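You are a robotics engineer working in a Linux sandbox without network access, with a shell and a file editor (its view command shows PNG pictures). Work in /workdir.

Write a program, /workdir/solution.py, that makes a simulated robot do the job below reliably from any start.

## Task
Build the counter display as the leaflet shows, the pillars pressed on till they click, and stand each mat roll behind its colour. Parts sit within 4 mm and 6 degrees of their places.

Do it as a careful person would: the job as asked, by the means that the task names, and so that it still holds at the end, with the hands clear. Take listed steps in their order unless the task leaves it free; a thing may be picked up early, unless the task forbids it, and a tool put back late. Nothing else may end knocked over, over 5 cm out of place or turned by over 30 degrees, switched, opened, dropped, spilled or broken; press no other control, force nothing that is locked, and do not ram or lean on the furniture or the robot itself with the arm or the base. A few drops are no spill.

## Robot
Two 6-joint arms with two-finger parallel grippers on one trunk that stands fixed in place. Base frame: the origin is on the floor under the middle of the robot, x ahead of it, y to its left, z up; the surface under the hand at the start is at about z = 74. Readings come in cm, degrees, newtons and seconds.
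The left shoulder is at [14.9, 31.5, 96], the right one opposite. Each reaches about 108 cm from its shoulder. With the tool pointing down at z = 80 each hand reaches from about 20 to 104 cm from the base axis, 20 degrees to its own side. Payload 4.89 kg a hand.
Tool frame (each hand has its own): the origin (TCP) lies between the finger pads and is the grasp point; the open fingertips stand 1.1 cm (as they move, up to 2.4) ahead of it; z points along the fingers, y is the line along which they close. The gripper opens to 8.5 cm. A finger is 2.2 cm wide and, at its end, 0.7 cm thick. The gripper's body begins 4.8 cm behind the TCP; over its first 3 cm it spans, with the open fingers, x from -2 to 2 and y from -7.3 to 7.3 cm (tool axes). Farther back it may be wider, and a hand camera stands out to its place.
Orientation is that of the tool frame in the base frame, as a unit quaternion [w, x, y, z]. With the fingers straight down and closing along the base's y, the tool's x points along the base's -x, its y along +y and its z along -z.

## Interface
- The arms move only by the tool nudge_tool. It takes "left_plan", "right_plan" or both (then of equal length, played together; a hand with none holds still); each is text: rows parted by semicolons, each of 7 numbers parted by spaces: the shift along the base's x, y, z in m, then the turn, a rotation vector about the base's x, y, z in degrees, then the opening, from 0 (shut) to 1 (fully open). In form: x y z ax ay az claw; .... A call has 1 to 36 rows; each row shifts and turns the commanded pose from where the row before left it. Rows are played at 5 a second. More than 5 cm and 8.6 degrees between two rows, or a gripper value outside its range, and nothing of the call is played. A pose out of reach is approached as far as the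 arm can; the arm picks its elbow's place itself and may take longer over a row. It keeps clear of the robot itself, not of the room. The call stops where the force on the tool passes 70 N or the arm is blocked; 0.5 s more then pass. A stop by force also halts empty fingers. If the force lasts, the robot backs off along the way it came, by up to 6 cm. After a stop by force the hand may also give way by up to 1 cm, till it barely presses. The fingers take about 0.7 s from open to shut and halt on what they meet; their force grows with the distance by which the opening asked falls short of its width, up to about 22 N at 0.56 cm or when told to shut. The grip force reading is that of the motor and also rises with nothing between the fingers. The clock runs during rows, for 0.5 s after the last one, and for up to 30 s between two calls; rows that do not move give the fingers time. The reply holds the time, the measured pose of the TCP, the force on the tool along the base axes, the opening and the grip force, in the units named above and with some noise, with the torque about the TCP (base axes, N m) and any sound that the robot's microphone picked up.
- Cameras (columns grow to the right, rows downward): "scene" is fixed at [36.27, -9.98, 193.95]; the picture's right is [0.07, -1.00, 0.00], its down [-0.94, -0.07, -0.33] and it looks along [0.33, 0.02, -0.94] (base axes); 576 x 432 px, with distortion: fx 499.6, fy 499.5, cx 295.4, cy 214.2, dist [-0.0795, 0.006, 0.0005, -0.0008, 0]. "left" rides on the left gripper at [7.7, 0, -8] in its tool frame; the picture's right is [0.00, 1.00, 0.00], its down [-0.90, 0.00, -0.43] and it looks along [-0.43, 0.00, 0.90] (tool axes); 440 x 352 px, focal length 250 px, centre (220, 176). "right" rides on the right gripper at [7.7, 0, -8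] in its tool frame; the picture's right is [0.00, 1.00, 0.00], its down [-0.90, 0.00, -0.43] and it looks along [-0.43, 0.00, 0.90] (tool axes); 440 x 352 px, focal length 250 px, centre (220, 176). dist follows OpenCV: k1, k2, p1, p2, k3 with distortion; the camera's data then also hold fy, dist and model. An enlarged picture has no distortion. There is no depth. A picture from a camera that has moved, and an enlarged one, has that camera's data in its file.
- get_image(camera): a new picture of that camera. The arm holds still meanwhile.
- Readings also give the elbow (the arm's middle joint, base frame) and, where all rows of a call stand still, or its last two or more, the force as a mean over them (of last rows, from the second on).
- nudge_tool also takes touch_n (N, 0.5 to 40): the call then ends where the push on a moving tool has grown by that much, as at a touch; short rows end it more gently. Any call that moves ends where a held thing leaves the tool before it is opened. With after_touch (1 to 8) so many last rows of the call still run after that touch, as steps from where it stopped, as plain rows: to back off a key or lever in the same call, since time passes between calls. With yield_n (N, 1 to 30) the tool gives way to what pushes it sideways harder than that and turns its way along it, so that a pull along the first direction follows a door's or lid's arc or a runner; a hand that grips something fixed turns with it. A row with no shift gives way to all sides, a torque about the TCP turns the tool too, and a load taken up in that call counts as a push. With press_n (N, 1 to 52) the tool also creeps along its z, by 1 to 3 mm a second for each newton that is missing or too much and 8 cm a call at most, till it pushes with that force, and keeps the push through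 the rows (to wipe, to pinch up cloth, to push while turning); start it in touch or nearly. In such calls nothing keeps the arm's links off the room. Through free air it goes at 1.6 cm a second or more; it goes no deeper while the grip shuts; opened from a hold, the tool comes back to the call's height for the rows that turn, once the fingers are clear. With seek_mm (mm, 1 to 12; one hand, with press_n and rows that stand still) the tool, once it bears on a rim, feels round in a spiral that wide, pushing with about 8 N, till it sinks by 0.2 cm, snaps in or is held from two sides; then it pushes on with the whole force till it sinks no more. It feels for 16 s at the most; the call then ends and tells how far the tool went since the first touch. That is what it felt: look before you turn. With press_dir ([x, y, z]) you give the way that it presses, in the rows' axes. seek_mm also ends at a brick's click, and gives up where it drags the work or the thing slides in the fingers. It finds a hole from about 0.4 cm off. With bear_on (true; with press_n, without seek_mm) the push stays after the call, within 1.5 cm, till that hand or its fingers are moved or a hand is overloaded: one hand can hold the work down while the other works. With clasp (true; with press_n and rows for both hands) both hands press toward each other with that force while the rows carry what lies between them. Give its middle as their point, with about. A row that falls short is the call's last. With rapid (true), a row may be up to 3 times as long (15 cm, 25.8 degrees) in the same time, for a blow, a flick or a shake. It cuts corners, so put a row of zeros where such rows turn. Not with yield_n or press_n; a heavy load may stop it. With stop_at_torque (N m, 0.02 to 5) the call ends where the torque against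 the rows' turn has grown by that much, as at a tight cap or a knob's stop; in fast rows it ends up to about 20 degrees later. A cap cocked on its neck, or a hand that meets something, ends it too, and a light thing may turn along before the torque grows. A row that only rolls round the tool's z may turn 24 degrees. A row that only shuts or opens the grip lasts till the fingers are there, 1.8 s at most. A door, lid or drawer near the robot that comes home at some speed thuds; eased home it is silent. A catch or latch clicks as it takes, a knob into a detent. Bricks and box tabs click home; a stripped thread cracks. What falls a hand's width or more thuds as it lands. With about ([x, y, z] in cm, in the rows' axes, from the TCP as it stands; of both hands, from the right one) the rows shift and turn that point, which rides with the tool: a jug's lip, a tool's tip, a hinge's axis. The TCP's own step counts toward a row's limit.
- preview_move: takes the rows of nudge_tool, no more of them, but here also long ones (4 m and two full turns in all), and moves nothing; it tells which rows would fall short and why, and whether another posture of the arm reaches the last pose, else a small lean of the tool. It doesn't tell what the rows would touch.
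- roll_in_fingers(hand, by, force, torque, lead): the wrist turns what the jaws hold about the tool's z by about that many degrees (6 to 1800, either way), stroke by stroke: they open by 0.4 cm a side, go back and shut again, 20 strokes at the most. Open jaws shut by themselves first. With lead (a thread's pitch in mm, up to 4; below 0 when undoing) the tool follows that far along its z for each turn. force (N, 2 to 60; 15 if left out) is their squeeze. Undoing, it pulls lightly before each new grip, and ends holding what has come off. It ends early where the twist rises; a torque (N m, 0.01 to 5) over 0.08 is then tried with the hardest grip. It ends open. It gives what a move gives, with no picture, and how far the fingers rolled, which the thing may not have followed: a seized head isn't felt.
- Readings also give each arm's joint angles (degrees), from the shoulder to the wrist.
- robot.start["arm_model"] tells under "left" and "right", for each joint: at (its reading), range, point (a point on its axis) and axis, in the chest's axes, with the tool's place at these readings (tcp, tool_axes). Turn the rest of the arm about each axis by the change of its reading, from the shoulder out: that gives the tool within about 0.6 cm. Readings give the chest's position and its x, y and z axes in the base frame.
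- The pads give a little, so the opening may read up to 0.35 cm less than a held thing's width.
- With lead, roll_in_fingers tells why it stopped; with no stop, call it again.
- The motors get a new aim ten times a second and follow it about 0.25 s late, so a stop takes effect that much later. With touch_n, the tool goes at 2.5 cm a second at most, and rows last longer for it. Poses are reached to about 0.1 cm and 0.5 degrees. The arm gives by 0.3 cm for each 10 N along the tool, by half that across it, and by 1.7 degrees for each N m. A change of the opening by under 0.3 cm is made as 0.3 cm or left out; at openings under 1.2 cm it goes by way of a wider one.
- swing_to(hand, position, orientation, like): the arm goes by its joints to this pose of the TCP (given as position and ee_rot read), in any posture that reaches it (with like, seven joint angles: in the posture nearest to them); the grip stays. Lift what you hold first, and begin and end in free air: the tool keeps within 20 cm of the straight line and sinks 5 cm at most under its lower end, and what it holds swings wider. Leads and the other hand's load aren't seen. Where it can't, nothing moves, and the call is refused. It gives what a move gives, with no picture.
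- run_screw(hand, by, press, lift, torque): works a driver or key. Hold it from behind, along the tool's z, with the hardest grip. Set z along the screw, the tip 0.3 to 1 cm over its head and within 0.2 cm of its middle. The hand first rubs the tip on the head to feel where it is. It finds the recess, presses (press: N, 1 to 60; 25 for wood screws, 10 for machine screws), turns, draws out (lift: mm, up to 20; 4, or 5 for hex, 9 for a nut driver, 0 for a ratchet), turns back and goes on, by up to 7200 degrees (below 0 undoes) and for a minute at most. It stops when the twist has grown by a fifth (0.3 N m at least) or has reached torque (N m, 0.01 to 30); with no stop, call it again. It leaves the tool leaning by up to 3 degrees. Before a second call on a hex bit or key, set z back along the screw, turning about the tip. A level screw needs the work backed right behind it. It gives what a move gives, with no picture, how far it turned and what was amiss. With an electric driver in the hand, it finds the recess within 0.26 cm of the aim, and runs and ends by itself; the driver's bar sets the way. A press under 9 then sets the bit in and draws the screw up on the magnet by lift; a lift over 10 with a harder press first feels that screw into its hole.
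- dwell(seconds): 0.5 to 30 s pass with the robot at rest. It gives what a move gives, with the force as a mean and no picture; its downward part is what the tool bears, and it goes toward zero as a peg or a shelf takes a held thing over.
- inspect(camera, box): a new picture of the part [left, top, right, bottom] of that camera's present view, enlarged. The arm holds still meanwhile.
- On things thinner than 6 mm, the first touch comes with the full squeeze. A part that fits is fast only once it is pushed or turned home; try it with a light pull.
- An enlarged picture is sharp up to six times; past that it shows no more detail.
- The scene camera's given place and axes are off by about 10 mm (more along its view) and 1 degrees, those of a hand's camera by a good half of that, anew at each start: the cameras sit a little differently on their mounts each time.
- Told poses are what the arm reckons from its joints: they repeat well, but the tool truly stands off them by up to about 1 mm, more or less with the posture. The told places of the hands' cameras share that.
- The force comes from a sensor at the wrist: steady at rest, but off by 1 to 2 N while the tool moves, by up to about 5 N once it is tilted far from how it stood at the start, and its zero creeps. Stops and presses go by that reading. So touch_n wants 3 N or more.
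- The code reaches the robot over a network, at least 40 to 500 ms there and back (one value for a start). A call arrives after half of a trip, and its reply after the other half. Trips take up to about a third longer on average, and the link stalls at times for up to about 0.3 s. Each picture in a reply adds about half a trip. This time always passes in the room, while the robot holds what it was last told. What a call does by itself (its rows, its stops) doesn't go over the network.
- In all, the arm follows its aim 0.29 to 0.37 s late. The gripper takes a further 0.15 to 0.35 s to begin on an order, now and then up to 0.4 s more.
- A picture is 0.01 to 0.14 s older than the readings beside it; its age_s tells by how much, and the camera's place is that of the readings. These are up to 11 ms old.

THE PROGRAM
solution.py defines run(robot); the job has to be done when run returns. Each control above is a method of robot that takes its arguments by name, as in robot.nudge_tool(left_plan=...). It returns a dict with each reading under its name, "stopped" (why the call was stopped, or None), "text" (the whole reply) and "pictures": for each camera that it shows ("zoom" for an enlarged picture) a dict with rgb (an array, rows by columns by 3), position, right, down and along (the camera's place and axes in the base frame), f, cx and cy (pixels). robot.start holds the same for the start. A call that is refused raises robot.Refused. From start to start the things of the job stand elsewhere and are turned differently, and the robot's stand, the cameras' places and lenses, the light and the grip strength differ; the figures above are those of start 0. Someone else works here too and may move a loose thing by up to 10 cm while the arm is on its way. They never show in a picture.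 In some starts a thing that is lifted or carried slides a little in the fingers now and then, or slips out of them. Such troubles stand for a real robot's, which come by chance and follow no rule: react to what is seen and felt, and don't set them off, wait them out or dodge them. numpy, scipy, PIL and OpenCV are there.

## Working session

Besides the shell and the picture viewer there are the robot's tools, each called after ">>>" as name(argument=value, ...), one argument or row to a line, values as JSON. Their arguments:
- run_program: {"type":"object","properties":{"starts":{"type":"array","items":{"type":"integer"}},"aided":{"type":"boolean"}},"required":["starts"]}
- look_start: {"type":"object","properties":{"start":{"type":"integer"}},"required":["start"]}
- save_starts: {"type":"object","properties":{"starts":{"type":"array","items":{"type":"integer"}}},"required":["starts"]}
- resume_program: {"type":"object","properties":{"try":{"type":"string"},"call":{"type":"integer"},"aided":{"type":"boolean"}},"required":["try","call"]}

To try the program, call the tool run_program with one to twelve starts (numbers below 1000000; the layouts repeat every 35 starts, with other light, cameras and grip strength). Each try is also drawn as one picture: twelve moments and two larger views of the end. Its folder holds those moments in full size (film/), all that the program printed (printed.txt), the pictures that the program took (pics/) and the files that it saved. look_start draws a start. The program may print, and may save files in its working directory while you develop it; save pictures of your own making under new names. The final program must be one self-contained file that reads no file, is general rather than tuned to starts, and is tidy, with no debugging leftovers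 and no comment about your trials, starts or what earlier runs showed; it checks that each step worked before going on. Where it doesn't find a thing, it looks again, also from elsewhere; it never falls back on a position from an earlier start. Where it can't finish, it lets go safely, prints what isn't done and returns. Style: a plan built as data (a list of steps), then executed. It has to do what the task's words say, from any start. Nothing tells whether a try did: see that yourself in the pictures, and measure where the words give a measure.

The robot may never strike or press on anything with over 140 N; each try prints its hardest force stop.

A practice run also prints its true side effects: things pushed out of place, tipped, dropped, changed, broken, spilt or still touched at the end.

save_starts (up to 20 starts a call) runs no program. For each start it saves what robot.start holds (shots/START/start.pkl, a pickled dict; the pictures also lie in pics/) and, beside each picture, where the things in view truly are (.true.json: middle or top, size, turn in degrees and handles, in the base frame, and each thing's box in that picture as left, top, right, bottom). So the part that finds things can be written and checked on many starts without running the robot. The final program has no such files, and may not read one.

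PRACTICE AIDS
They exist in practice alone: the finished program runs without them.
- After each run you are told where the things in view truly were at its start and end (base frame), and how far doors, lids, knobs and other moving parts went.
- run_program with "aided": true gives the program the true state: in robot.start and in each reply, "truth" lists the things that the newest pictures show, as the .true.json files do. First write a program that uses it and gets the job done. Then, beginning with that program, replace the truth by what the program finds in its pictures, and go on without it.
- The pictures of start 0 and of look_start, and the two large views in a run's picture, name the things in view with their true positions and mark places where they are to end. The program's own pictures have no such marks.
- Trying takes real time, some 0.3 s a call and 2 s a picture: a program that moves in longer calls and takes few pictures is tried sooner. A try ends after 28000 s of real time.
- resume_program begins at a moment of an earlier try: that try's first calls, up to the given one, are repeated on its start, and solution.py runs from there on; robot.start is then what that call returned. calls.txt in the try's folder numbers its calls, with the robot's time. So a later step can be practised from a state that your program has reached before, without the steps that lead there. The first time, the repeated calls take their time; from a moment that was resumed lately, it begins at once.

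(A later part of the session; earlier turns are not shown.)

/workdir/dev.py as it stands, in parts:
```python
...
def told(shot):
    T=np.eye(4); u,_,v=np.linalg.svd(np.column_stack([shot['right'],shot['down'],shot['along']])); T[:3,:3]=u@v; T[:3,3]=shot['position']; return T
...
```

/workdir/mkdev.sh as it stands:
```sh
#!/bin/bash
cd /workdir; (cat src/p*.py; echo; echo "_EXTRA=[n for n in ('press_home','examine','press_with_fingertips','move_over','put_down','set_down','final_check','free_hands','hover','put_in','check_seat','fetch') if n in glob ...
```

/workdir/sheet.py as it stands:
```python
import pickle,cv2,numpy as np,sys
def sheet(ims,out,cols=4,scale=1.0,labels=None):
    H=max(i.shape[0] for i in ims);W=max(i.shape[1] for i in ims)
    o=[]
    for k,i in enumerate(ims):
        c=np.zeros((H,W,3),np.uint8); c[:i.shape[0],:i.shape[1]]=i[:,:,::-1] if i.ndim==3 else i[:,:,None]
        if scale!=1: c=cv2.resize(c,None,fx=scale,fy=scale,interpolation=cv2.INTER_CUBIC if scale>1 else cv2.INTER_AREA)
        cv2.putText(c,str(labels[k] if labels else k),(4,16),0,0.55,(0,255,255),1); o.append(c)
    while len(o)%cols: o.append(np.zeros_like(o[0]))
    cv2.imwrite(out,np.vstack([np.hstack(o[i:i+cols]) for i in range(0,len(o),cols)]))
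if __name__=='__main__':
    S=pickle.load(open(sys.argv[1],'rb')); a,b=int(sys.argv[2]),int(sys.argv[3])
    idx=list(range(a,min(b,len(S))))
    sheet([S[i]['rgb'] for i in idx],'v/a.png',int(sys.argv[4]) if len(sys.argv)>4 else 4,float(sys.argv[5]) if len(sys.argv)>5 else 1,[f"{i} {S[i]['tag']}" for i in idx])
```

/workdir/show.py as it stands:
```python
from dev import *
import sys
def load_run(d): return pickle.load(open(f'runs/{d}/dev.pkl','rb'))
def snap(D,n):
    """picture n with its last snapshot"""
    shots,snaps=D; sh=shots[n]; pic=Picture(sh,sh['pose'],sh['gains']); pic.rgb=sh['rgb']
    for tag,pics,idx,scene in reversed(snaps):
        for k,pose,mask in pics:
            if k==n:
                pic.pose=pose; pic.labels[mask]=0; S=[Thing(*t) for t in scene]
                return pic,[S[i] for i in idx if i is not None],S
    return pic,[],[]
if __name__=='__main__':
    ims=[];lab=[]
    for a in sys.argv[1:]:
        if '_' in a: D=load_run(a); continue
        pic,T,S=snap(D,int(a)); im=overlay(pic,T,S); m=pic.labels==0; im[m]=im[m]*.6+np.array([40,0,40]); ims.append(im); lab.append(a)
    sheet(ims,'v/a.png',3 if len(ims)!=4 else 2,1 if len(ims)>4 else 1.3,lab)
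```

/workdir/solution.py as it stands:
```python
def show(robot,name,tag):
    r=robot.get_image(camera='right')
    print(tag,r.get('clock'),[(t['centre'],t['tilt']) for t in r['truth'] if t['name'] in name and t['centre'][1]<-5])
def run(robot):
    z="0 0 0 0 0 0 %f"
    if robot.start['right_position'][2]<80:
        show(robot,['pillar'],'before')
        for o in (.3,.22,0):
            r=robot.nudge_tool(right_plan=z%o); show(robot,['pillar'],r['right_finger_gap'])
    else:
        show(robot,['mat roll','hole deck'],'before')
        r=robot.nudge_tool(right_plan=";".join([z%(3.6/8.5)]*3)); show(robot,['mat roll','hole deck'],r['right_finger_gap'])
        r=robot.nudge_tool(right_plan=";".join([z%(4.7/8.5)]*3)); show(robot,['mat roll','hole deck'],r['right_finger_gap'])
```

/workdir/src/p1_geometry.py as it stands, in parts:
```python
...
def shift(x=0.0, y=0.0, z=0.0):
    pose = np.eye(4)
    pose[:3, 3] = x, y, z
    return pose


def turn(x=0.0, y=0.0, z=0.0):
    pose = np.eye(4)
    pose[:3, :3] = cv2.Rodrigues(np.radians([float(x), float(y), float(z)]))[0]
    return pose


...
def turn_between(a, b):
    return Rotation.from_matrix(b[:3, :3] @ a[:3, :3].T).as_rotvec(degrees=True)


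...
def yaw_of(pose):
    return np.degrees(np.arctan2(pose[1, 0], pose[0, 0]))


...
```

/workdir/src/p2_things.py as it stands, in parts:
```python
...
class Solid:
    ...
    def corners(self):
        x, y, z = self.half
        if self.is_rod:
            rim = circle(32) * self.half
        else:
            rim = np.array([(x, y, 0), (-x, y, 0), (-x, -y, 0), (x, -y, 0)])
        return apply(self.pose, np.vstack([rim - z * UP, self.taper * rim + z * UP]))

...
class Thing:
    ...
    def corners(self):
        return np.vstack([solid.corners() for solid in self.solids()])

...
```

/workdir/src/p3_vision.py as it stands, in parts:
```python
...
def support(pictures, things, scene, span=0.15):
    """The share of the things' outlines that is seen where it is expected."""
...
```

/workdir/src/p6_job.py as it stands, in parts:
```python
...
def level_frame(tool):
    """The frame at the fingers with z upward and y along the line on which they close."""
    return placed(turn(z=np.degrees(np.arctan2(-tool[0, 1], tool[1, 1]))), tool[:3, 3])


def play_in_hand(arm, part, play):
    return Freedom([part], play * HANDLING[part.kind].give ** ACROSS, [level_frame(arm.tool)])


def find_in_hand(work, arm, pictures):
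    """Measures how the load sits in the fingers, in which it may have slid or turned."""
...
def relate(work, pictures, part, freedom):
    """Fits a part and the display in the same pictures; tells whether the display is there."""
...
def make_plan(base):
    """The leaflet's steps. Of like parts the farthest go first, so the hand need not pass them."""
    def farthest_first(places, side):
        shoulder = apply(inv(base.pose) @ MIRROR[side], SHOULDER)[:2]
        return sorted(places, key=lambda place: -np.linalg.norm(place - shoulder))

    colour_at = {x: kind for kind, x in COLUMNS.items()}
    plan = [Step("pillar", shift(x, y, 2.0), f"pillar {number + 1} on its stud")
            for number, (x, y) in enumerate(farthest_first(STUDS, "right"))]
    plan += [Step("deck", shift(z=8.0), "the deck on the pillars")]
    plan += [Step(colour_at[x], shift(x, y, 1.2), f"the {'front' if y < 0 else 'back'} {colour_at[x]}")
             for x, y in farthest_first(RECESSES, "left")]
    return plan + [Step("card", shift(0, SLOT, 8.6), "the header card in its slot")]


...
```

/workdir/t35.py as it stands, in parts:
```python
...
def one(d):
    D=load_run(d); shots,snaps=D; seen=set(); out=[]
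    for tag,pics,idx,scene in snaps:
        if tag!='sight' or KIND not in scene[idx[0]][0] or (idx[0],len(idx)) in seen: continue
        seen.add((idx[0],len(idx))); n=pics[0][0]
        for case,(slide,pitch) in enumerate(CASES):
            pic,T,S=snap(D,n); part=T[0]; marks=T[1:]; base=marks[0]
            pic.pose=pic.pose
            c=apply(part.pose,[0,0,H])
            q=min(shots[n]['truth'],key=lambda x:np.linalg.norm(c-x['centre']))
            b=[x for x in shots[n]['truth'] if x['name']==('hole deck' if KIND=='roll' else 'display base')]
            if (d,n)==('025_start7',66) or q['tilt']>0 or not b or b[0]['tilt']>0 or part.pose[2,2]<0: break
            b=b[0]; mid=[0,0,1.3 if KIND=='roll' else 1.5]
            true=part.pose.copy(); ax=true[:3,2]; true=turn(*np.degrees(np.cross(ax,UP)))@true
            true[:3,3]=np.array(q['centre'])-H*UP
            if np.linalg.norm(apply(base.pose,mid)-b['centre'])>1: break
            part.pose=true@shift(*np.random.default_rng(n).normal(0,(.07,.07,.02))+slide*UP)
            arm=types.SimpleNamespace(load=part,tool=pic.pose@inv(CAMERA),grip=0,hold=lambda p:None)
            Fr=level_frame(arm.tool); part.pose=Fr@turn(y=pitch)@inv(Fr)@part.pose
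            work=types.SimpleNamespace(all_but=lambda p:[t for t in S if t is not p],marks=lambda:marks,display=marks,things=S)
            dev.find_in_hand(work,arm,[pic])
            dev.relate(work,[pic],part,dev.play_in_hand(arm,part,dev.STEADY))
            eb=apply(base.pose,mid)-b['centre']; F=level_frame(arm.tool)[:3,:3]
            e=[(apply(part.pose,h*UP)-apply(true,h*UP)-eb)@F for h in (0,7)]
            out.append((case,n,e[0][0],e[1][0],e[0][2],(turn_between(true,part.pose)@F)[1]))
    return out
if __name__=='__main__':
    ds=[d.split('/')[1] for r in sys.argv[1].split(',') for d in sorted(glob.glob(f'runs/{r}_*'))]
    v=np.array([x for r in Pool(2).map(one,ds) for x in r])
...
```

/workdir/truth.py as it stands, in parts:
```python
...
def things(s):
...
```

View /workdir/v/a.png

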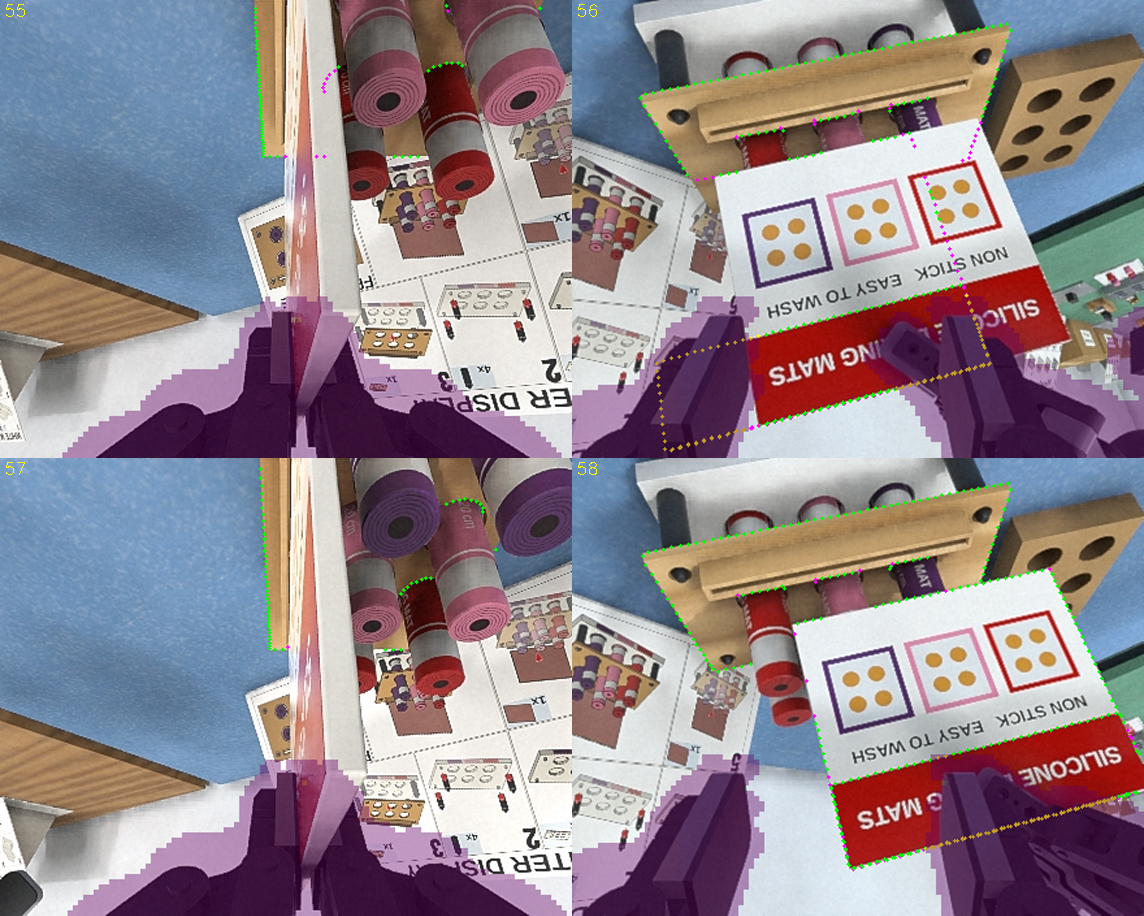

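```bash
cd /workdir && cat > t36.py <<'E'
# card / deck in-hand hypotheses from the true pose
from show import *
import dev, types, os
from multiprocessing import Pool
dev.between_pads=lambda tool,pose,hold: pose
exec(os.environ.get('X',''))
CASES=eval(os.environ.get('C','[(0,0,0)]'))
_s=dev.support
def one(d):
    D=load_run(d); shots,snaps=D; seen={}; out=[]
    for tag,pics,idx,scene in snaps:
        kind=scene[idx[0]][0]
        if tag!='sight' or kind not in WATCHED or seen.get(kind,0)>=1: continue
        seen[kind]=seen.get(kind,0)+1; n=pics[0][0]
        for case,(x,z,pitch) in enumerate(CASES):
            P=[snap(D,k)[0] for k,_,_ in pics]; _,T,S=snap(D,n); part=T[0]; marks=T[1:]
            for p,(k,_,_) in zip(P,pics): p.pose=told(shots[k])@MOUNT(shots,k)
            q=[t for k,_,_ in pics for t in shots[k]['truth'] if t['name']==('hole deck' if kind=='deck' else 'header card')][0]
            if q['tilt']>1: break
            H=1.3 if kind=='deck' else 7.5
            true=shift(*q['centre']-H*UP)@turn(z=yaw_of(part.pose))
            arm=types.SimpleNamespace(load=part,tool=P[0].pose@inv(CAMERA),grip=0,hold=lambda p:None)
            Fr=level_frame(arm.tool); part.pose=Fr@shift(x,0,z)@turn(y=pitch)@inv(Fr)@true
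            work=types.SimpleNamespace(all_but=lambda p:[t for t in S if t is not p],marks=lambda:marks,display=marks,things=S)
            dev.find_in_hand(work,arm,P); s=[round(_s([p],[part],S,.12),2) for p in P]
            dev.relate(work,P,part,dev.play_in_hand(arm,part,dev.STEADY))
            out.append((case,kind,d,n,np.abs(part.corners()-replace(part,pose=true).corners()).max(),s))
    return out
def MOUNT(shots,k):
    # the calibrated mount of the camera that took picture k
    best=None
    for j in (0,3):
        m=inv(told(shots[j]))@shots[j]['pose']; mk=inv(told(shots[k]))@shots[k]['pose']
        e=np.abs(m[:3,:3]-mk[:3,:3]).sum()
        if best is None or e<best[0]: best=(e,m)
    return best[1]
if __name__=='__main__':
    ds=[d.split('/')[1] for r in sys.argv[1].split(',') for d in sorted(glob.glob(f'runs/{r}_*'))]
    R=[x for r in Pool(2).map(one,ds) for x in r]
    for c,case in enumerate(CASES):
        for kind in WATCHED:
            r=[x for x in R if x[0]==c and x[1]==kind]
            print(case,kind,len(r),np.percentile([x[4] for x in r],[50,90]),'sup',np.percentile([max(x[5]) for x in r],[0,10,50]),[(x[2][2:],x[3],round(x[4],2),x[5]) for x in r if x[4]>.45])
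E
OMP_NUM_THREADS=1 C="[(0,0,0),(0,.6,0),(0,0,4),(1.5,.3,0)]" python3 t36.py 024,025,027 | sed 's/np.float64//g'
```

```text
(0, 0, 0) deck 20 [0.14 0.29] sup [0.75 0.86 0.94] [('5_start10', 32, (0.46), [(0.29), (0.82)])]
(0, 0, 0) card 16 [0.15 0.25] sup [0.65 0.7  0.78] [('4_start9', 53, (1.35), [0.0, (0.65)])]
(0, 0.6, 0) deck 20 [0.14 0.29] sup [0.73 0.86 0.94] [('5_start10', 32, (0.46), [(0.28), (0.82)])]
(0, 0.6, 0) card 16 [0.15 0.25] sup [0.65 0.7  0.78] [('4_start9', 53, (1.35), [0.0, (0.65)])]
(0, 0, 4) deck 20 [0.15 0.31] sup [0.78 0.83 0.94] [('5_start10', 32, (0.46), [(0.27), (0.83)])]
(0, 0, 4) card 16 [0.15 0.26] sup [0.65 0.69 0.77] [('4_start9', 53, (1.35), [0.0, (0.65)])]
(1.5, 0.3, 0) deck 20 [0.15 0.34] sup [0.71 0.86 0.94] [('5_start10', 32, (0.49), [(0.3), (0.71)]), ('7_start11', 44, (5.67), [(0.82), (0.48)])]
(1.5, 0.3, 0) card 16 [0.16 0.3 ] sup [0.6  0.71 0.78] [('4_start9', 53, (1.4), [0.0, (0.6)])]
```

```bash
cd /workdir && cat > t37.py <<'E'
import t36,dev,sys
from t36 import *
_f=dev.fit
def spy(p,things,fr,sc,sp):
    a=things[0].pose.copy(); _f(p,things,fr,sc,sp)
    if things[0].kind=='card' and len(things)==1: print(fr[0].spread,'from',a[:3,3],'to',things[0].pose[:3,3],turn_between(a,things[0].pose),[round(float(dev.support([q],things,sc,.12)),2) for q in p])
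dev.fit=spy
t36.one(sys.argv[1])
E
python3 t37.py 024_start9 | head -16; python3 t37.py 027_start0 | head -4; python3 show.py 024_start9 53 54
```

```text
[0.1  0.02 0.5  0.08 0.3  0.08] from [91.3 20.9 88.1] to [91.14 20.92 88.41] [0.03 0.35 0.  ] [0.0, 0.3]
[0.1  0.02 0.5  0.08 4.   0.08] from [91.3 20.9 88.1] to [92.67 20.85 87.8 ] [-0.19 -4.99  0.01] [0.0, 0.23]
[0.1  0.02 0.5  0.08 0.3  0.08] from [91.3 20.9 87.1] to [91.15 20.92 88.41] [0.04 0.33 0.  ] [0.0, 0.31]
[0.1  0.02 0.5  0.08 0.3  0.08] from [91.3 20.9 86.1] to [91.23 20.9  85.52] [-0.01  0.01  0.01] [0.0, 0.2]
[ 1.    0.02  1.    0.2  10.    0.2 ] from [91.3 20.9 87.6] to [92.48 20.9  88.4 ] [0.18 0.47 0.32] [0.0, 0.65]
[0.1  0.02 0.5  0.08 4.   0.08] from [94.  20.8 88.4] to [92.7  20.85 87.73] [0.21 5.66 0.01] [0.0, 0.21]
[0.1  0.02 0.5  0.08 4.   0.08] from [92.53 20.85 88.17] to [92.69 20.85 87.76] [-0.01 -0.24  0.01] [0.0, 0.21]
[0.1  0.02 0.5  0.08 4.   0.08] from [90.06 20.95 88.13] to [91.11 20.92 88.4 ] [-0.14 -4.37  0.01] [0.0, 0.3]
[0.1  0.02 0.5  0.08 4.   0.08] from [88.59 21.   88.32] to [91.11 20.91 88.4 ] [ -0.37 -10.42   0.01] [0.0, 0.28]
[ 1.    0.02  1.    0.2  10.    0.2 ] from [85.3  21.12 88.1 ] to [84.23 21.24 88.5 ] [ 0.3   0.75 -0.03] [0.0, 0.21]
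[ 1.    0.02  1.    0.2  10.    0.2 ] from [87.3  21.05 88.1 ] to [87.81 21.13 88.44] [ 0.39  0.63 -0.05] [0.0, 0.31]
[ 1.    0.02  1.    0.2  10.    0.2 ] from [89.3  20.97 88.1 ] to [89.28 21.04 88.44] [ 0.28  1.07 -0.03] [0.0, 0.34]
[ 1.    0.02  1.    0.2  10.    0.2 ] from [93.3  20.83 88.1 ] to [92.49 20.92 88.4 ] [0.18 0.43 0.35] [0.0, 0.65]
[ 1.    0.02  1.    0.2  10.    0.2 ] from [95.3  20.75 88.1 ] to [95.83 20.76 88.3 ] [0.15 1.25 0.03] [0.0, 0.33]
[ 1.    0.02  1.    0.2  10.    0.2 ] from [97.3  20.68 88.1 ] to [97.28 20.7  88.29] [0.1  1.02 0.02] [0.0, 0.31]
[0.1  0.02 0.5  0.08 0.3  0.08] from [ 79.8 -11.6  87.8] to [ 79.95 -11.68  87.65] [-0.07 -0.19 -0.01] [0.0, 0.77]
[0.1  0.02 0.5  0.08 4.   0.08] from [ 79.8 -11.6  87.8] to [ 79.96 -11.69  87.65] [-0.1  -0.22 -0.01] [0.0, 0.77]
```

View /workdir/v/a.png

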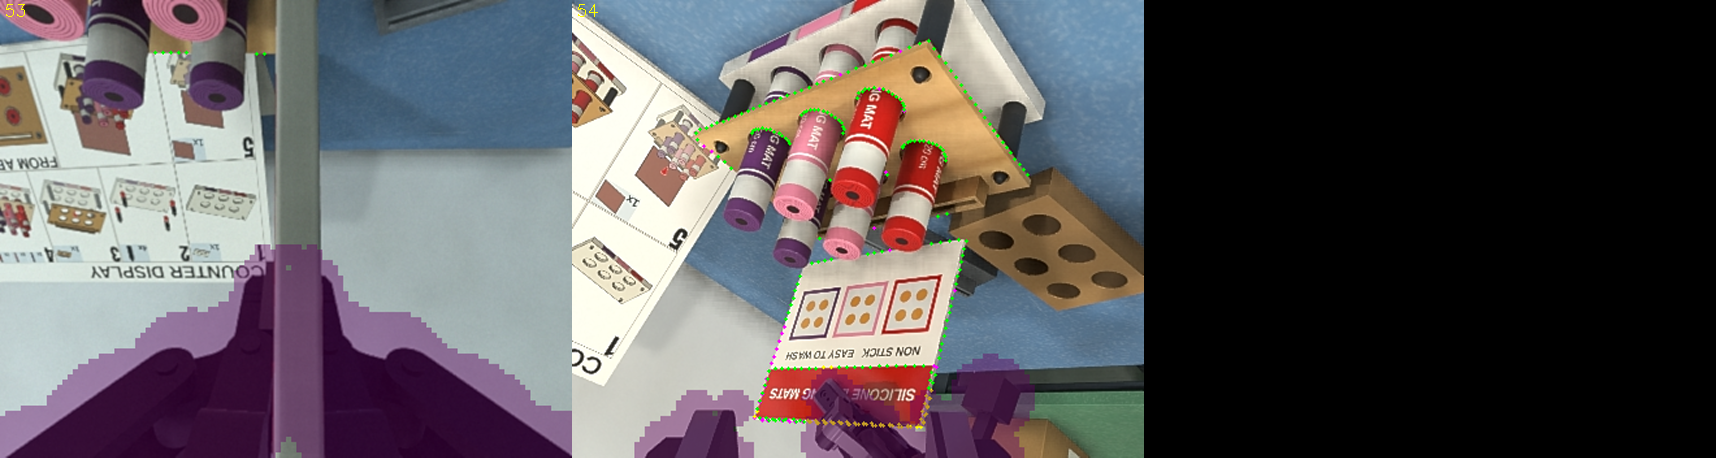

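```bash
cd /workdir && ./mkdev.sh
```

```text
(no output)
```

>>> run_program(
  starts=[11,6,15,20,21,22,23,24],
  aided=true,
)

```text
start 11: the program ran to its end; ended at 937 s after 350 calls; force stops 0; side effects: none; picture: runs/031_start11/film.png
truly, at the start (base frame, cm): display base middle [86.7, -0.5, 75.5], turned 1.0 degrees; mat roll middle [82.2, 23.8, 82.1], turned 61.0 degrees; mat roll middle [76.6, 17.8, 82.1], turned 111.0 degrees; header card middle [102.0, 29.6, 83.1], turned -103.0 degrees; mat roll middle [76.3, 29.4, 82.1], turned -89.0 degrees; mat roll middle [82.4, 18.0, 82.1], turned 161.0 degrees; hole deck middle [94.9, -28.9, 75.3], turned 108.0 degrees; mat roll middle [82.1, 29.6, 82.1], turned -39.0 degrees; mat roll middle [76.4, 23.6, 82.1], turned 11.0 degrees; pillar middle [78.4, -15.6, 75.0], turned -178.0 degrees; pillar middle [78.5, -20.9, 77.5], turned -81.0 degrees; pillar middle [75.3, -29.5, 77.5], turned -82.0 degrees; pillar middle [76.7, -35.0, 75.0], turned -158.0 degrees
truly, at the end (base frame, cm): display base middle [86.6, -0.5, 75.5], turned 1.0 degrees; mat roll middle [80.6, 0.9, 82.7], turned 17.0 degrees; mat roll middle [80.8, -4.8, 82.7], turned 98.0 degrees; header card middle [86.4, 5.5, 90.1], turned -179.0 degrees; mat roll middle [86.6, -4.7, 82.7], turned -117.0 degrees; mat roll middle [86.5, 1.1, 82.7], turned 73.0 degrees; hole deck middle [86.6, -0.5, 83.3], turned 1.0 degrees; mat roll middle [92.3, 1.3, 82.7], turned 53.0 degrees; mat roll middle [92.3, -4.6, 82.7], turned -24.0 degrees; pillar middle [76.1, 5.0, 79.6], turned 165.0 degrees; pillar middle [96.9, 5.3, 79.6], turned -64.0 degrees; pillar middle [97.1, -6.1, 79.6], turned -66.0 degrees; pillar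 middle [76.3, -6.4, 79.6], turned -163.0 degrees
the header card in its slot: the card is not where it was
the header card in its slot: the card is not where it was
the header card in its slot: the card is not where it was
the header card in its slot: the card is not where it was
The display is built.

start 6: the program ran to its end; ended at 628 s after 260 calls; force stops 0; side effects: none; picture: runs/031_start6/film.png
truly, at the start (base frame, cm): display base middle [77.9, -10.8, 75.5], turned -168.0 degrees; mat roll middle [78.0, 11.0, 82.1], turned 35.0 degrees; mat roll middle [70.3, 8.2, 82.1], turned 85.0 degrees; header card middle [93.6, 23.4, 83.1], turned -101.0 degrees; mat roll middle [75.1, 18.7, 82.1], turned -115.0 degrees; mat roll middle [75.6, 5.8, 82.1], turned 135.0 degrees; hole deck middle [81.7, -45.1, 75.3], turned -74.0 degrees; mat roll middle [80.4, 16.3, 82.1], turned -65.0 degrees; mat roll middle [72.7, 13.4, 82.1], turned -15.0 degrees; pillar middle [62.5, -26.0, 77.5], turned -106.0 degrees; pillar middle [79.1, -25.0, 77.5], turned -78.0 degrees; pillar middle [74.7, -26.6, 77.5], turned -94.0 degrees; pillar middle [62.2, -32.1, 77.5], turned -124.0 degrees; roll holder middle [75.4, 12.2, 75.6], turned -115.0 degrees; card holder middle [93.6, 23.4, 75.7], turned -101.0 degrees
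truly, at the end (base frame, cm): display base middle [77.9, -10.8, 75.5], turned -168.0 degrees; mat roll middle [82.7, -5.5, 82.7], turned -103.0 degrees; mat roll middle [83.9, -11.2, 82.7], turned 80.0 degrees; header card middle [79.1, -16.3, 90.1], turned -168.0 degrees; mat roll middle [77.0, -6.7, 82.7], turned -133.0 degrees; mat roll middle [78.3, -12.3, 82.7], turned 117.0 degrees; hole deck middle [77.9, -10.8, 83.3], turned -168.0 degrees; mat roll middle [71.4, -7.8, 82.7], turned -83.0 degrees; mat roll middle [72.6, -13.5, 82.7], turned -33.0 degrees; pillar middle [66.5, -7.3, 79.6], turned -95.0 degrees; pillar middle [68.8, -18.4, 79.6], turned -67.0 degrees; pillar middle [89.2, -14.3, 79.6], turned -83.0 degrees; pillar middle [86.9, -3.1, 79.6], turned -97.0 degrees
The display is built.

start 15: the program ran to its end; ended at 861 s after 324 calls; force stops 0; side effects: none; picture: runs/031_start15/film.png
truly, at the start (base frame, cm): display base middle [82.6, -10.2, 75.5], turned -14.0 degrees; mat roll middle [81.5, 17.3, 82.1], turned 94.0 degrees; mat roll middle [80.0, 9.2, 82.1], turned 144.0 degrees; header card middle [98.2, 23.8, 83.1], turned -102.0 degrees; mat roll middle [73.5, 18.8, 82.1], turned -56.0 degrees; mat roll middle [84.8, 12.5, 82.1], turned -166.0 degrees; hole deck middle [88.9, -43.9, 75.3], turned 7.0 degrees; mat roll middle [78.2, 22.1, 82.1], turned -6.0 degrees; mat roll middle [76.7, 14.0, 82.1], turned 44.0 degrees; pillar middle [77.9, -26.4, 75.0], turned 29.0 degrees; pillar middle [68.0, -24.9, 77.5], turned -100.0 degrees; pillar middle [68.5, -38.0, 77.5], turned -72.0 degrees; pillar middle [84.6, -30.9, 77.5], turned -71.0 degrees
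truly, at the end (base frame, cm): display base middle [82.6, -10.2, 75.5], turned -14.0 degrees; mat roll middle [77.3, -7.1, 82.7], turned 51.0 degrees; mat roll middle [75.9, -12.9, 82.7], turned 130.0 degrees; header card middle [83.9, -4.7, 90.1], turned 166.0 degrees; mat roll middle [81.6, -14.2, 82.7], turned -70.0 degrees; mat roll middle [82.9, -8.7, 82.7], turned -133.0 degrees; hole deck middle [82.6, -10.2, 83.3], turned -14.0 degrees; mat roll middle [88.5, -9.9, 82.7], turned 41.0 degrees; mat roll middle [87.3, -15.7, 82.7], turned 76.0 degrees; pillar middle [71.2, -13.3, 79.6], turned -163.0 degrees; pillar middle [91.4, -18.2, 79.6], turned -98.0 degrees; pillar middle [73.8, -2.2, 79.6], turned -40.0 degrees; pillar middle [94.1, -7.1, 79.6], turned -55.0 degrees
the header card in its slot: the card is not where it was
the header card in its slot: the card is not where it was
the header card in its slot: the card is not where it was
the header card in its slot: the card is not where it was
The display is built.

start 20: the program ran to its end; ended at 859 s after 358 calls; force stops 0; side effects: none; picture: runs/031_start20/film.png
truly, at the start (base frame, cm): display base middle [81.2, 11.0, 75.5], turned -107.0 degrees; mat roll middle [79.9, 40.3, 82.1], turned 75.0 degrees; mat roll middle [75.8, 33.2, 82.1], turned 125.0 degrees; header card middle [92.5, 39.7, 83.1], turned -89.0 degrees; mat roll middle [72.8, 44.4, 82.1], turned -75.0 degrees; mat roll middle [81.4, 34.7, 82.1], turned 175.0 degrees; hole deck middle [86.6, -21.0, 75.3], turned -79.0 degrees; mat roll middle [78.4, 45.9, 82.1], turned -25.0 degrees; mat roll middle [74.3, 38.8, 82.1], turned 25.0 degrees; pillar middle [66.2, 3.7, 75.0], turned -83.0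 degrees; pillar middle [67.2, -9.7, 77.5], turned -53.0 degrees; pillar middle [66.5, -15.7, 75.0], turned 117.0 degrees; pillar middle [63.6, -25.4, 75.0], turned -10.0 degrees
truly, at the end (base frame, cm): display base middle [81.1, 11.0, 75.5], turned -107.0 degrees; mat roll middle [78.7, 17.8, 82.7], turned -2.0 degrees; mat roll middle [84.3, 16.2, 82.7], turned 7.0 degrees; header card middle [86.5, 9.2, 90.1], turned -107.0 degrees; mat roll middle [82.5, 10.5, 82.7], turned -107.0 degrees; mat roll middle [77.0, 12.3, 82.7], turned 52.0 degrees; hole deck middle [81.1, 11.0, 83.3], turned -107.0 degrees; mat roll middle [80.8, 5.1, 82.7], turned 75.0 degrees; mat roll middle [75.2, 6.7, 82.7], turned -7.0 degrees; pillar middle [72.6, 2.7, 79.6], turned 164.0 degrees; pillar middle [83.5, -0.6, 79.6], turned -168.0 degrees; pillar middle [78.7, 22.6, 79.6], turned -1.0 degrees
pillar 2 on its stud: the pillar is not where it was
the deck on the pillars: the deck has slipped out of the fingers
The display is built.

start 21: the program ran to its end; ended at 714 s after 288 calls; force stops 0; side effects: none; picture: runs/031_start21/film.png
truly, at the start (base frame, cm): display base middle [79.0, -6.3, 75.5], turned -169.0 degrees; mat roll middle [71.0, 16.6, 82.1], turned 69.0 degrees; mat roll middle [66.1, 10.0, 82.1], turned 119.0 degrees; header card middle [86.2, 25.2, 83.1], turned -106.0 degrees; mat roll middle [64.4, 21.4, 82.1], turned -81.0 degrees; mat roll middle [71.8, 10.8, 82.1], turned 169.0 degrees; hole deck middle [82.3, -31.5, 75.3], turned -85.0 degrees; mat roll middle [70.1, 22.3, 82.1], turned -31.0 degrees; mat roll middle [65.2, 15.7, 82.1], turned 19.0 degrees; pillar middle [64.0, -22.9, 77.5], turned -92.0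 degrees; pillar middle [68.9, -22.3, 77.5], turned -76.0 degrees; pillar middle [69.7, -36.9, 75.0], turned 82.0 degrees; pillar middle [64.0, -31.4, 75.0], turned 143.0 degrees; roll holder middle [68.1, 16.1, 75.6], turned -81.0 degrees; card holder middle [86.2, 25.2, 75.7], turned -106.0 degrees
truly, at the end (base frame, cm): display base middle [79.0, -6.4, 75.5], turned -169.0 degrees; mat roll middle [83.8, -1.2, 82.7], turned 155.0 degrees; mat roll middle [84.9, -7.0, 82.7], turned 70.0 degrees; header card middle [80.0, -12.1, 90.1], turned -169.0 degrees; mat roll middle [78.1, -2.2, 82.7], turned -86.0 degrees; mat roll middle [79.2, -8.0, 82.7], turned 164.0 degrees; hole deck middle [79.0, -6.4, 83.3], turned -169.0 degrees; mat roll middle [72.5, -3.3, 82.7], turned -66.0 degrees; mat roll middle [73.6, -9.0, 82.7], turned 0.0 degrees; pillar middle [88.2, 1.2, 79.6], turned -66.0 degrees; pillar middle [90.3, -10.0, 79.6], turned -66.0 degrees; pillar middle [69.9, -13.9, 79.6], turned -171.0 degrees; pillar middle [67.7, -2.7, 79.6], turned -154.0 degrees
pillar 4 on its stud: the pillar is not where it was
The display is built.

start 22: the program ran to its end; ended at 647 s after 278 calls; force stops 0; side effects: none; picture: runs/031_start22/film.png
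truly, at the start (base frame, cm): display base middle [80.7, 3.2, 75.5], turned 79.0 degrees; mat roll middle [70.6, 29.3, 82.1], turned 64.0 degrees; mat roll middle [65.2, 23.2, 82.1], turned 114.0 degrees; header card middle [98.0, 34.7, 83.1], turned -63.0 degrees; mat roll middle [64.4, 34.7, 82.1], turned -86.0 degrees; mat roll middle [71.0, 23.5, 82.1], turned 164.0 degrees; hole deck middle [82.4, -28.2, 75.3], turned -96.0 degrees; mat roll middle [70.2, 35.1, 82.1], turned -36.0 degrees; mat roll middle [64.8, 28.9, 82.1], turned 14.0 degrees; pillar middle [65.7, -4.2, 75.0], turned 155.0 degrees; pillar middle [63.4, -12.9, 77.5], turned -118.0 degrees; pillar middle [68.1, -16.7, 77.5], turned -104.0 degrees; pillar middle [69.9, -22.3, 77.5], turned -114.0 degrees; roll holder middle [67.7, 29.1, 75.6], turned -86.0 degrees
truly, at the end (base frame, cm): display base middle [80.7, 3.2, 75.5], turned 79.0 degrees; mat roll middle [77.9, -2.2, 82.7], turned -7.0 degrees; mat roll middle [83.6, -3.1, 82.7], turned 88.0 degrees; header card middle [75.0, 4.4, 90.1], turned -101.0 degrees; mat roll middle [79.1, 3.4, 82.7], turned -142.0 degrees; mat roll middle [84.7, 2.3, 82.7], turned -177.0 degrees; hole deck middle [80.6, 3.3, 83.3], turned 79.0 degrees; mat roll middle [80.1, 9.3, 82.7], turned -92.0 degrees; mat roll middle [85.8, 8.2, 82.7], turned -86.0 degrees; pillar middle [73.1, -5.9, 79.6], turned -161.0 degrees; pillar middle [88.2, 12.3, 79.6], turned -98.0 degrees; pillar middle [77.0, 14.5, 79.6], turned -80.0 degrees; pillar middle [84.3, -8.1, 79.6], turned -110.0 degrees
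the header card in its slot: the card has slipped out of the fingers
The display is built.

start 23: the program ran to its end; ended at 653 s after 261 calls; force stops 0; side effects: none; picture: runs/031_start23/film.png
truly, at the start (base frame, cm): display base middle [88.8, -1.1, 75.5], turned -11.0 degrees; mat roll middle [77.9, 22.3, 82.1], turned 74.0 degrees; mat roll middle [73.7, 15.2, 82.1], turned 124.0 degrees; header card middle [95.2, 33.7, 83.1], turned -96.0 degrees; mat roll middle [70.9, 26.5, 82.1], turned -76.0 degrees; mat roll middle [79.3, 16.6, 82.1], turned 174.0 degrees; hole deck middle [91.7, -28.2, 75.3], turned -66.0 degrees; mat roll middle [76.5, 27.9, 82.1], turned -26.0 degrees; mat roll middle [72.3, 20.9, 82.1], turned 24.0 degrees; pillar middle [68.0, -17.8, 77.5], turned -79.0 degrees; pillar middle [76.0, -17.9, 77.5], turned -90.0 degrees; pillar middle [68.2, -26.3, 77.5], turned -60.0 degrees; pillar middle [73.9, -35.9, 75.0], turned -171.0 degrees
truly, at the end (base frame, cm): display base middle [88.8, -1.1, 75.5], turned -11.0 degrees; mat roll middle [83.4, 1.7, 82.7], turned 14.0 degrees; mat roll middle [82.2, -4.0, 82.7], turned 113.0 degrees; header card middle [89.8, 4.5, 90.1], turned 169.0 degrees; mat roll middle [88.0, -5.2, 82.7], turned -102.0 degrees; mat roll middle [88.9, 0.6, 82.7], turned 163.0 degrees; hole deck middle [88.8, -1.1, 83.3], turned -11.0 degrees; mat roll middle [94.8, -0.6, 82.7], turned 50.0 degrees; mat roll middle [93.5, -6.3, 82.7], turned -17.0 degrees; pillar middle [79.7, 6.5, 79.6], turned -60.0 degrees; pillar middle [100.1, 2.5, 79.6], turned -87.0 degrees; pillar middle [97.9, -8.7, 79.6], turned -48.0 degrees; pillar middle [77.5, -4.7, 79.6], turned -160.0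 degrees
The display is built.

start 24: the program ran to its end; ended at 648 s after 272 calls; force stops 0; side effects: none; picture: runs/031_start24/film.png
truly, at the start (base frame, cm): display base middle [80.2, 0.3, 75.5], turned -104.0 degrees; mat roll middle [83.0, 28.3, 82.1], turned 60.0 degrees; mat roll middle [77.1, 22.5, 82.1], turned 110.0 degrees; header card middle [96.4, 27.1, 83.1], turned -104.0 degrees; mat roll middle [77.2, 34.1, 82.1], turned -90.0 degrees; mat roll middle [82.9, 22.5, 82.1], turned 160.0 degrees; hole deck middle [87.3, -36.5, 75.3], turned 82.0 degrees; mat roll middle [83.0, 34.1, 82.1], turned -40.0 degrees; mat roll middle [77.2, 28.3, 82.1], turned 10.0 degrees; pillar middle [75.2, -16.6, 75.0], turned 12.0 degrees; pillar middle [75.0, -28.2, 77.5], turned -108.0 degrees; pillar middle [66.8, -13.7, 77.5], turned -109.0 degrees; pillar middle [63.6, -33.3, 75.0], turned 24.0 degrees; roll holder middle [80.1, 28.3, 75.6], turned -90.0 degrees; card holder middle [96.4, 27.1, 75.7], turned -104.0 degrees
truly, at the end (base frame, cm): display base middle [80.1, 0.3, 75.5], turned -104.0 degrees; mat roll middle [77.5, 7.0, 82.7], turned 1.0 degrees; mat roll middle [83.1, 5.6, 82.7], turned 6.0 degrees; header card middle [86.0, -1.3, 90.1], turned 76.0 degrees; mat roll middle [81.6, -0.1, 82.7], turned -104.0 degrees; mat roll middle [76.1, 1.3, 82.7], turned 55.0 degrees; hole deck middle [80.1, 0.3, 83.3], turned -104.0 degrees; mat roll middle [80.2, -5.7, 82.7], turned 65.0 degrees; mat roll middle [74.7, -4.2, 82.7], turned -19.0 degrees; pillar middle [72.0, -8.4, 79.6], turned -165.0 degrees; pillar middle [77.2, 11.8, 79.6], turned -78.0 degrees; pillar middle [88.3, 8.9, 79.6], turned -94.0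 degrees; pillar middle [83.1, -11.2, 79.6], turned -165.0 degrees
the deck on the pillars: the deck is not where it was
The display is built.
```

```bash
cd /workdir && python3 sm.py 031 | cut -c1-420
```

```text
start6 P1:L15 P2:R15 P3:L15 P4:R15 do:R-0 br:R20 bp:R20 fr:L20 bp:R20 fp:L20 fp:L20 hc:L-40 628.0s  | pill0.18/0x4 deck0.00/0x1 roll0.11/0x6 card0.08/0x1 
start11 P1:L30 P2:R30 P3:L45 P4:R45 do:R15 fp:R20 bp:L20 fp:L20 bp:L20 fr:R20 br:L20 hc:L-55x0(! the card is not where it was) hc:L55x0(! the card is not where it was) hc:L-55x0(! the card is not where it was) hc:L55x0(! the card is not where it was) hc:L40 937.2s  | pill0.10/0x4 deck0.00/0x1 roll0.20/0x6 card0.32/3x1 
start15 P1:R15 P2:R15 P3:R15 P4:R65 do:R0 fp:R20 bp:L30 fp:R20 bp:L20 fr:L20 br:L20 hc:L55x0(! the card is not where it was) hc:L-55x0(! the card is not where it was) hc:L-55x0(! the card is not where it was) hc:L55x0(! the card is not where it was) hc:L40 860.9s  | pill0.12/0x4 deck0.00/0x1 roll0.19/0x6 card0.08/0x1 
start20 P1:L15 P2:R45x0(! the pillar is not where it was) P2:R55 P3:R45 P4:L45 do:R-30x0(! the deck has slipped out of the f) do:R-30(slid0.5/6) bp:L20x7(slid1.5/2) bp:L20 br:L20 fp:L20 fp:L20 fr:L20 hc:L20 859.0s  | pill0.09/0x4 deck0.00/0x1 roll0.19/0x6 card0.14/0x1 
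start21 P1:L15 P2:R15 P3:R45 P4:x0(! the pillar is not where it was) P4:R45 do:R-0 br:R20 fr:L20 bp:L20 fp:L20 bp:L20 fp:L20 hc:L20 714.0s  | pill0.10/0x4 deck0.00/0x1 roll0.17/0x6 card0.14/0x1 
start22 P1:L15 P2:L15 P3:L15 P4:R45 do:R0 fr:R20 fp:R20 fp:L20 br:L20 bp:L20 bp:L20 hc:L20x0(! the card has slipped out of the f) hc:L-20 647.2s  | pill0.10/0x4 deck0.14/0x1 roll0.23/0x6 card0.15/0x1 
start23 P1:L30 P2:R30 P3:L15 P4:R45 do:R30 fp:R20 bp:L30 fp:R20 bp:R20 fr:R20 br:L20 hc:L20 652.6s  | pill0.06/0x4 deck0.00/0x1 roll0.24/0x6 card0.09/0x1 
start24 P1:L15 P2:R15 P3:R45 P4:R65 do:R-0x0(! the deck is not where it was) do:R0 bp:L20 bp:L20 br:L20 fp:L20 fp:L20 fr:L20 hc:L55(slid0.4/3) 648.1s  | pill0.20/0x4 deck0.00/0x1 roll0.14/0x6 card0.43/3x1 
```

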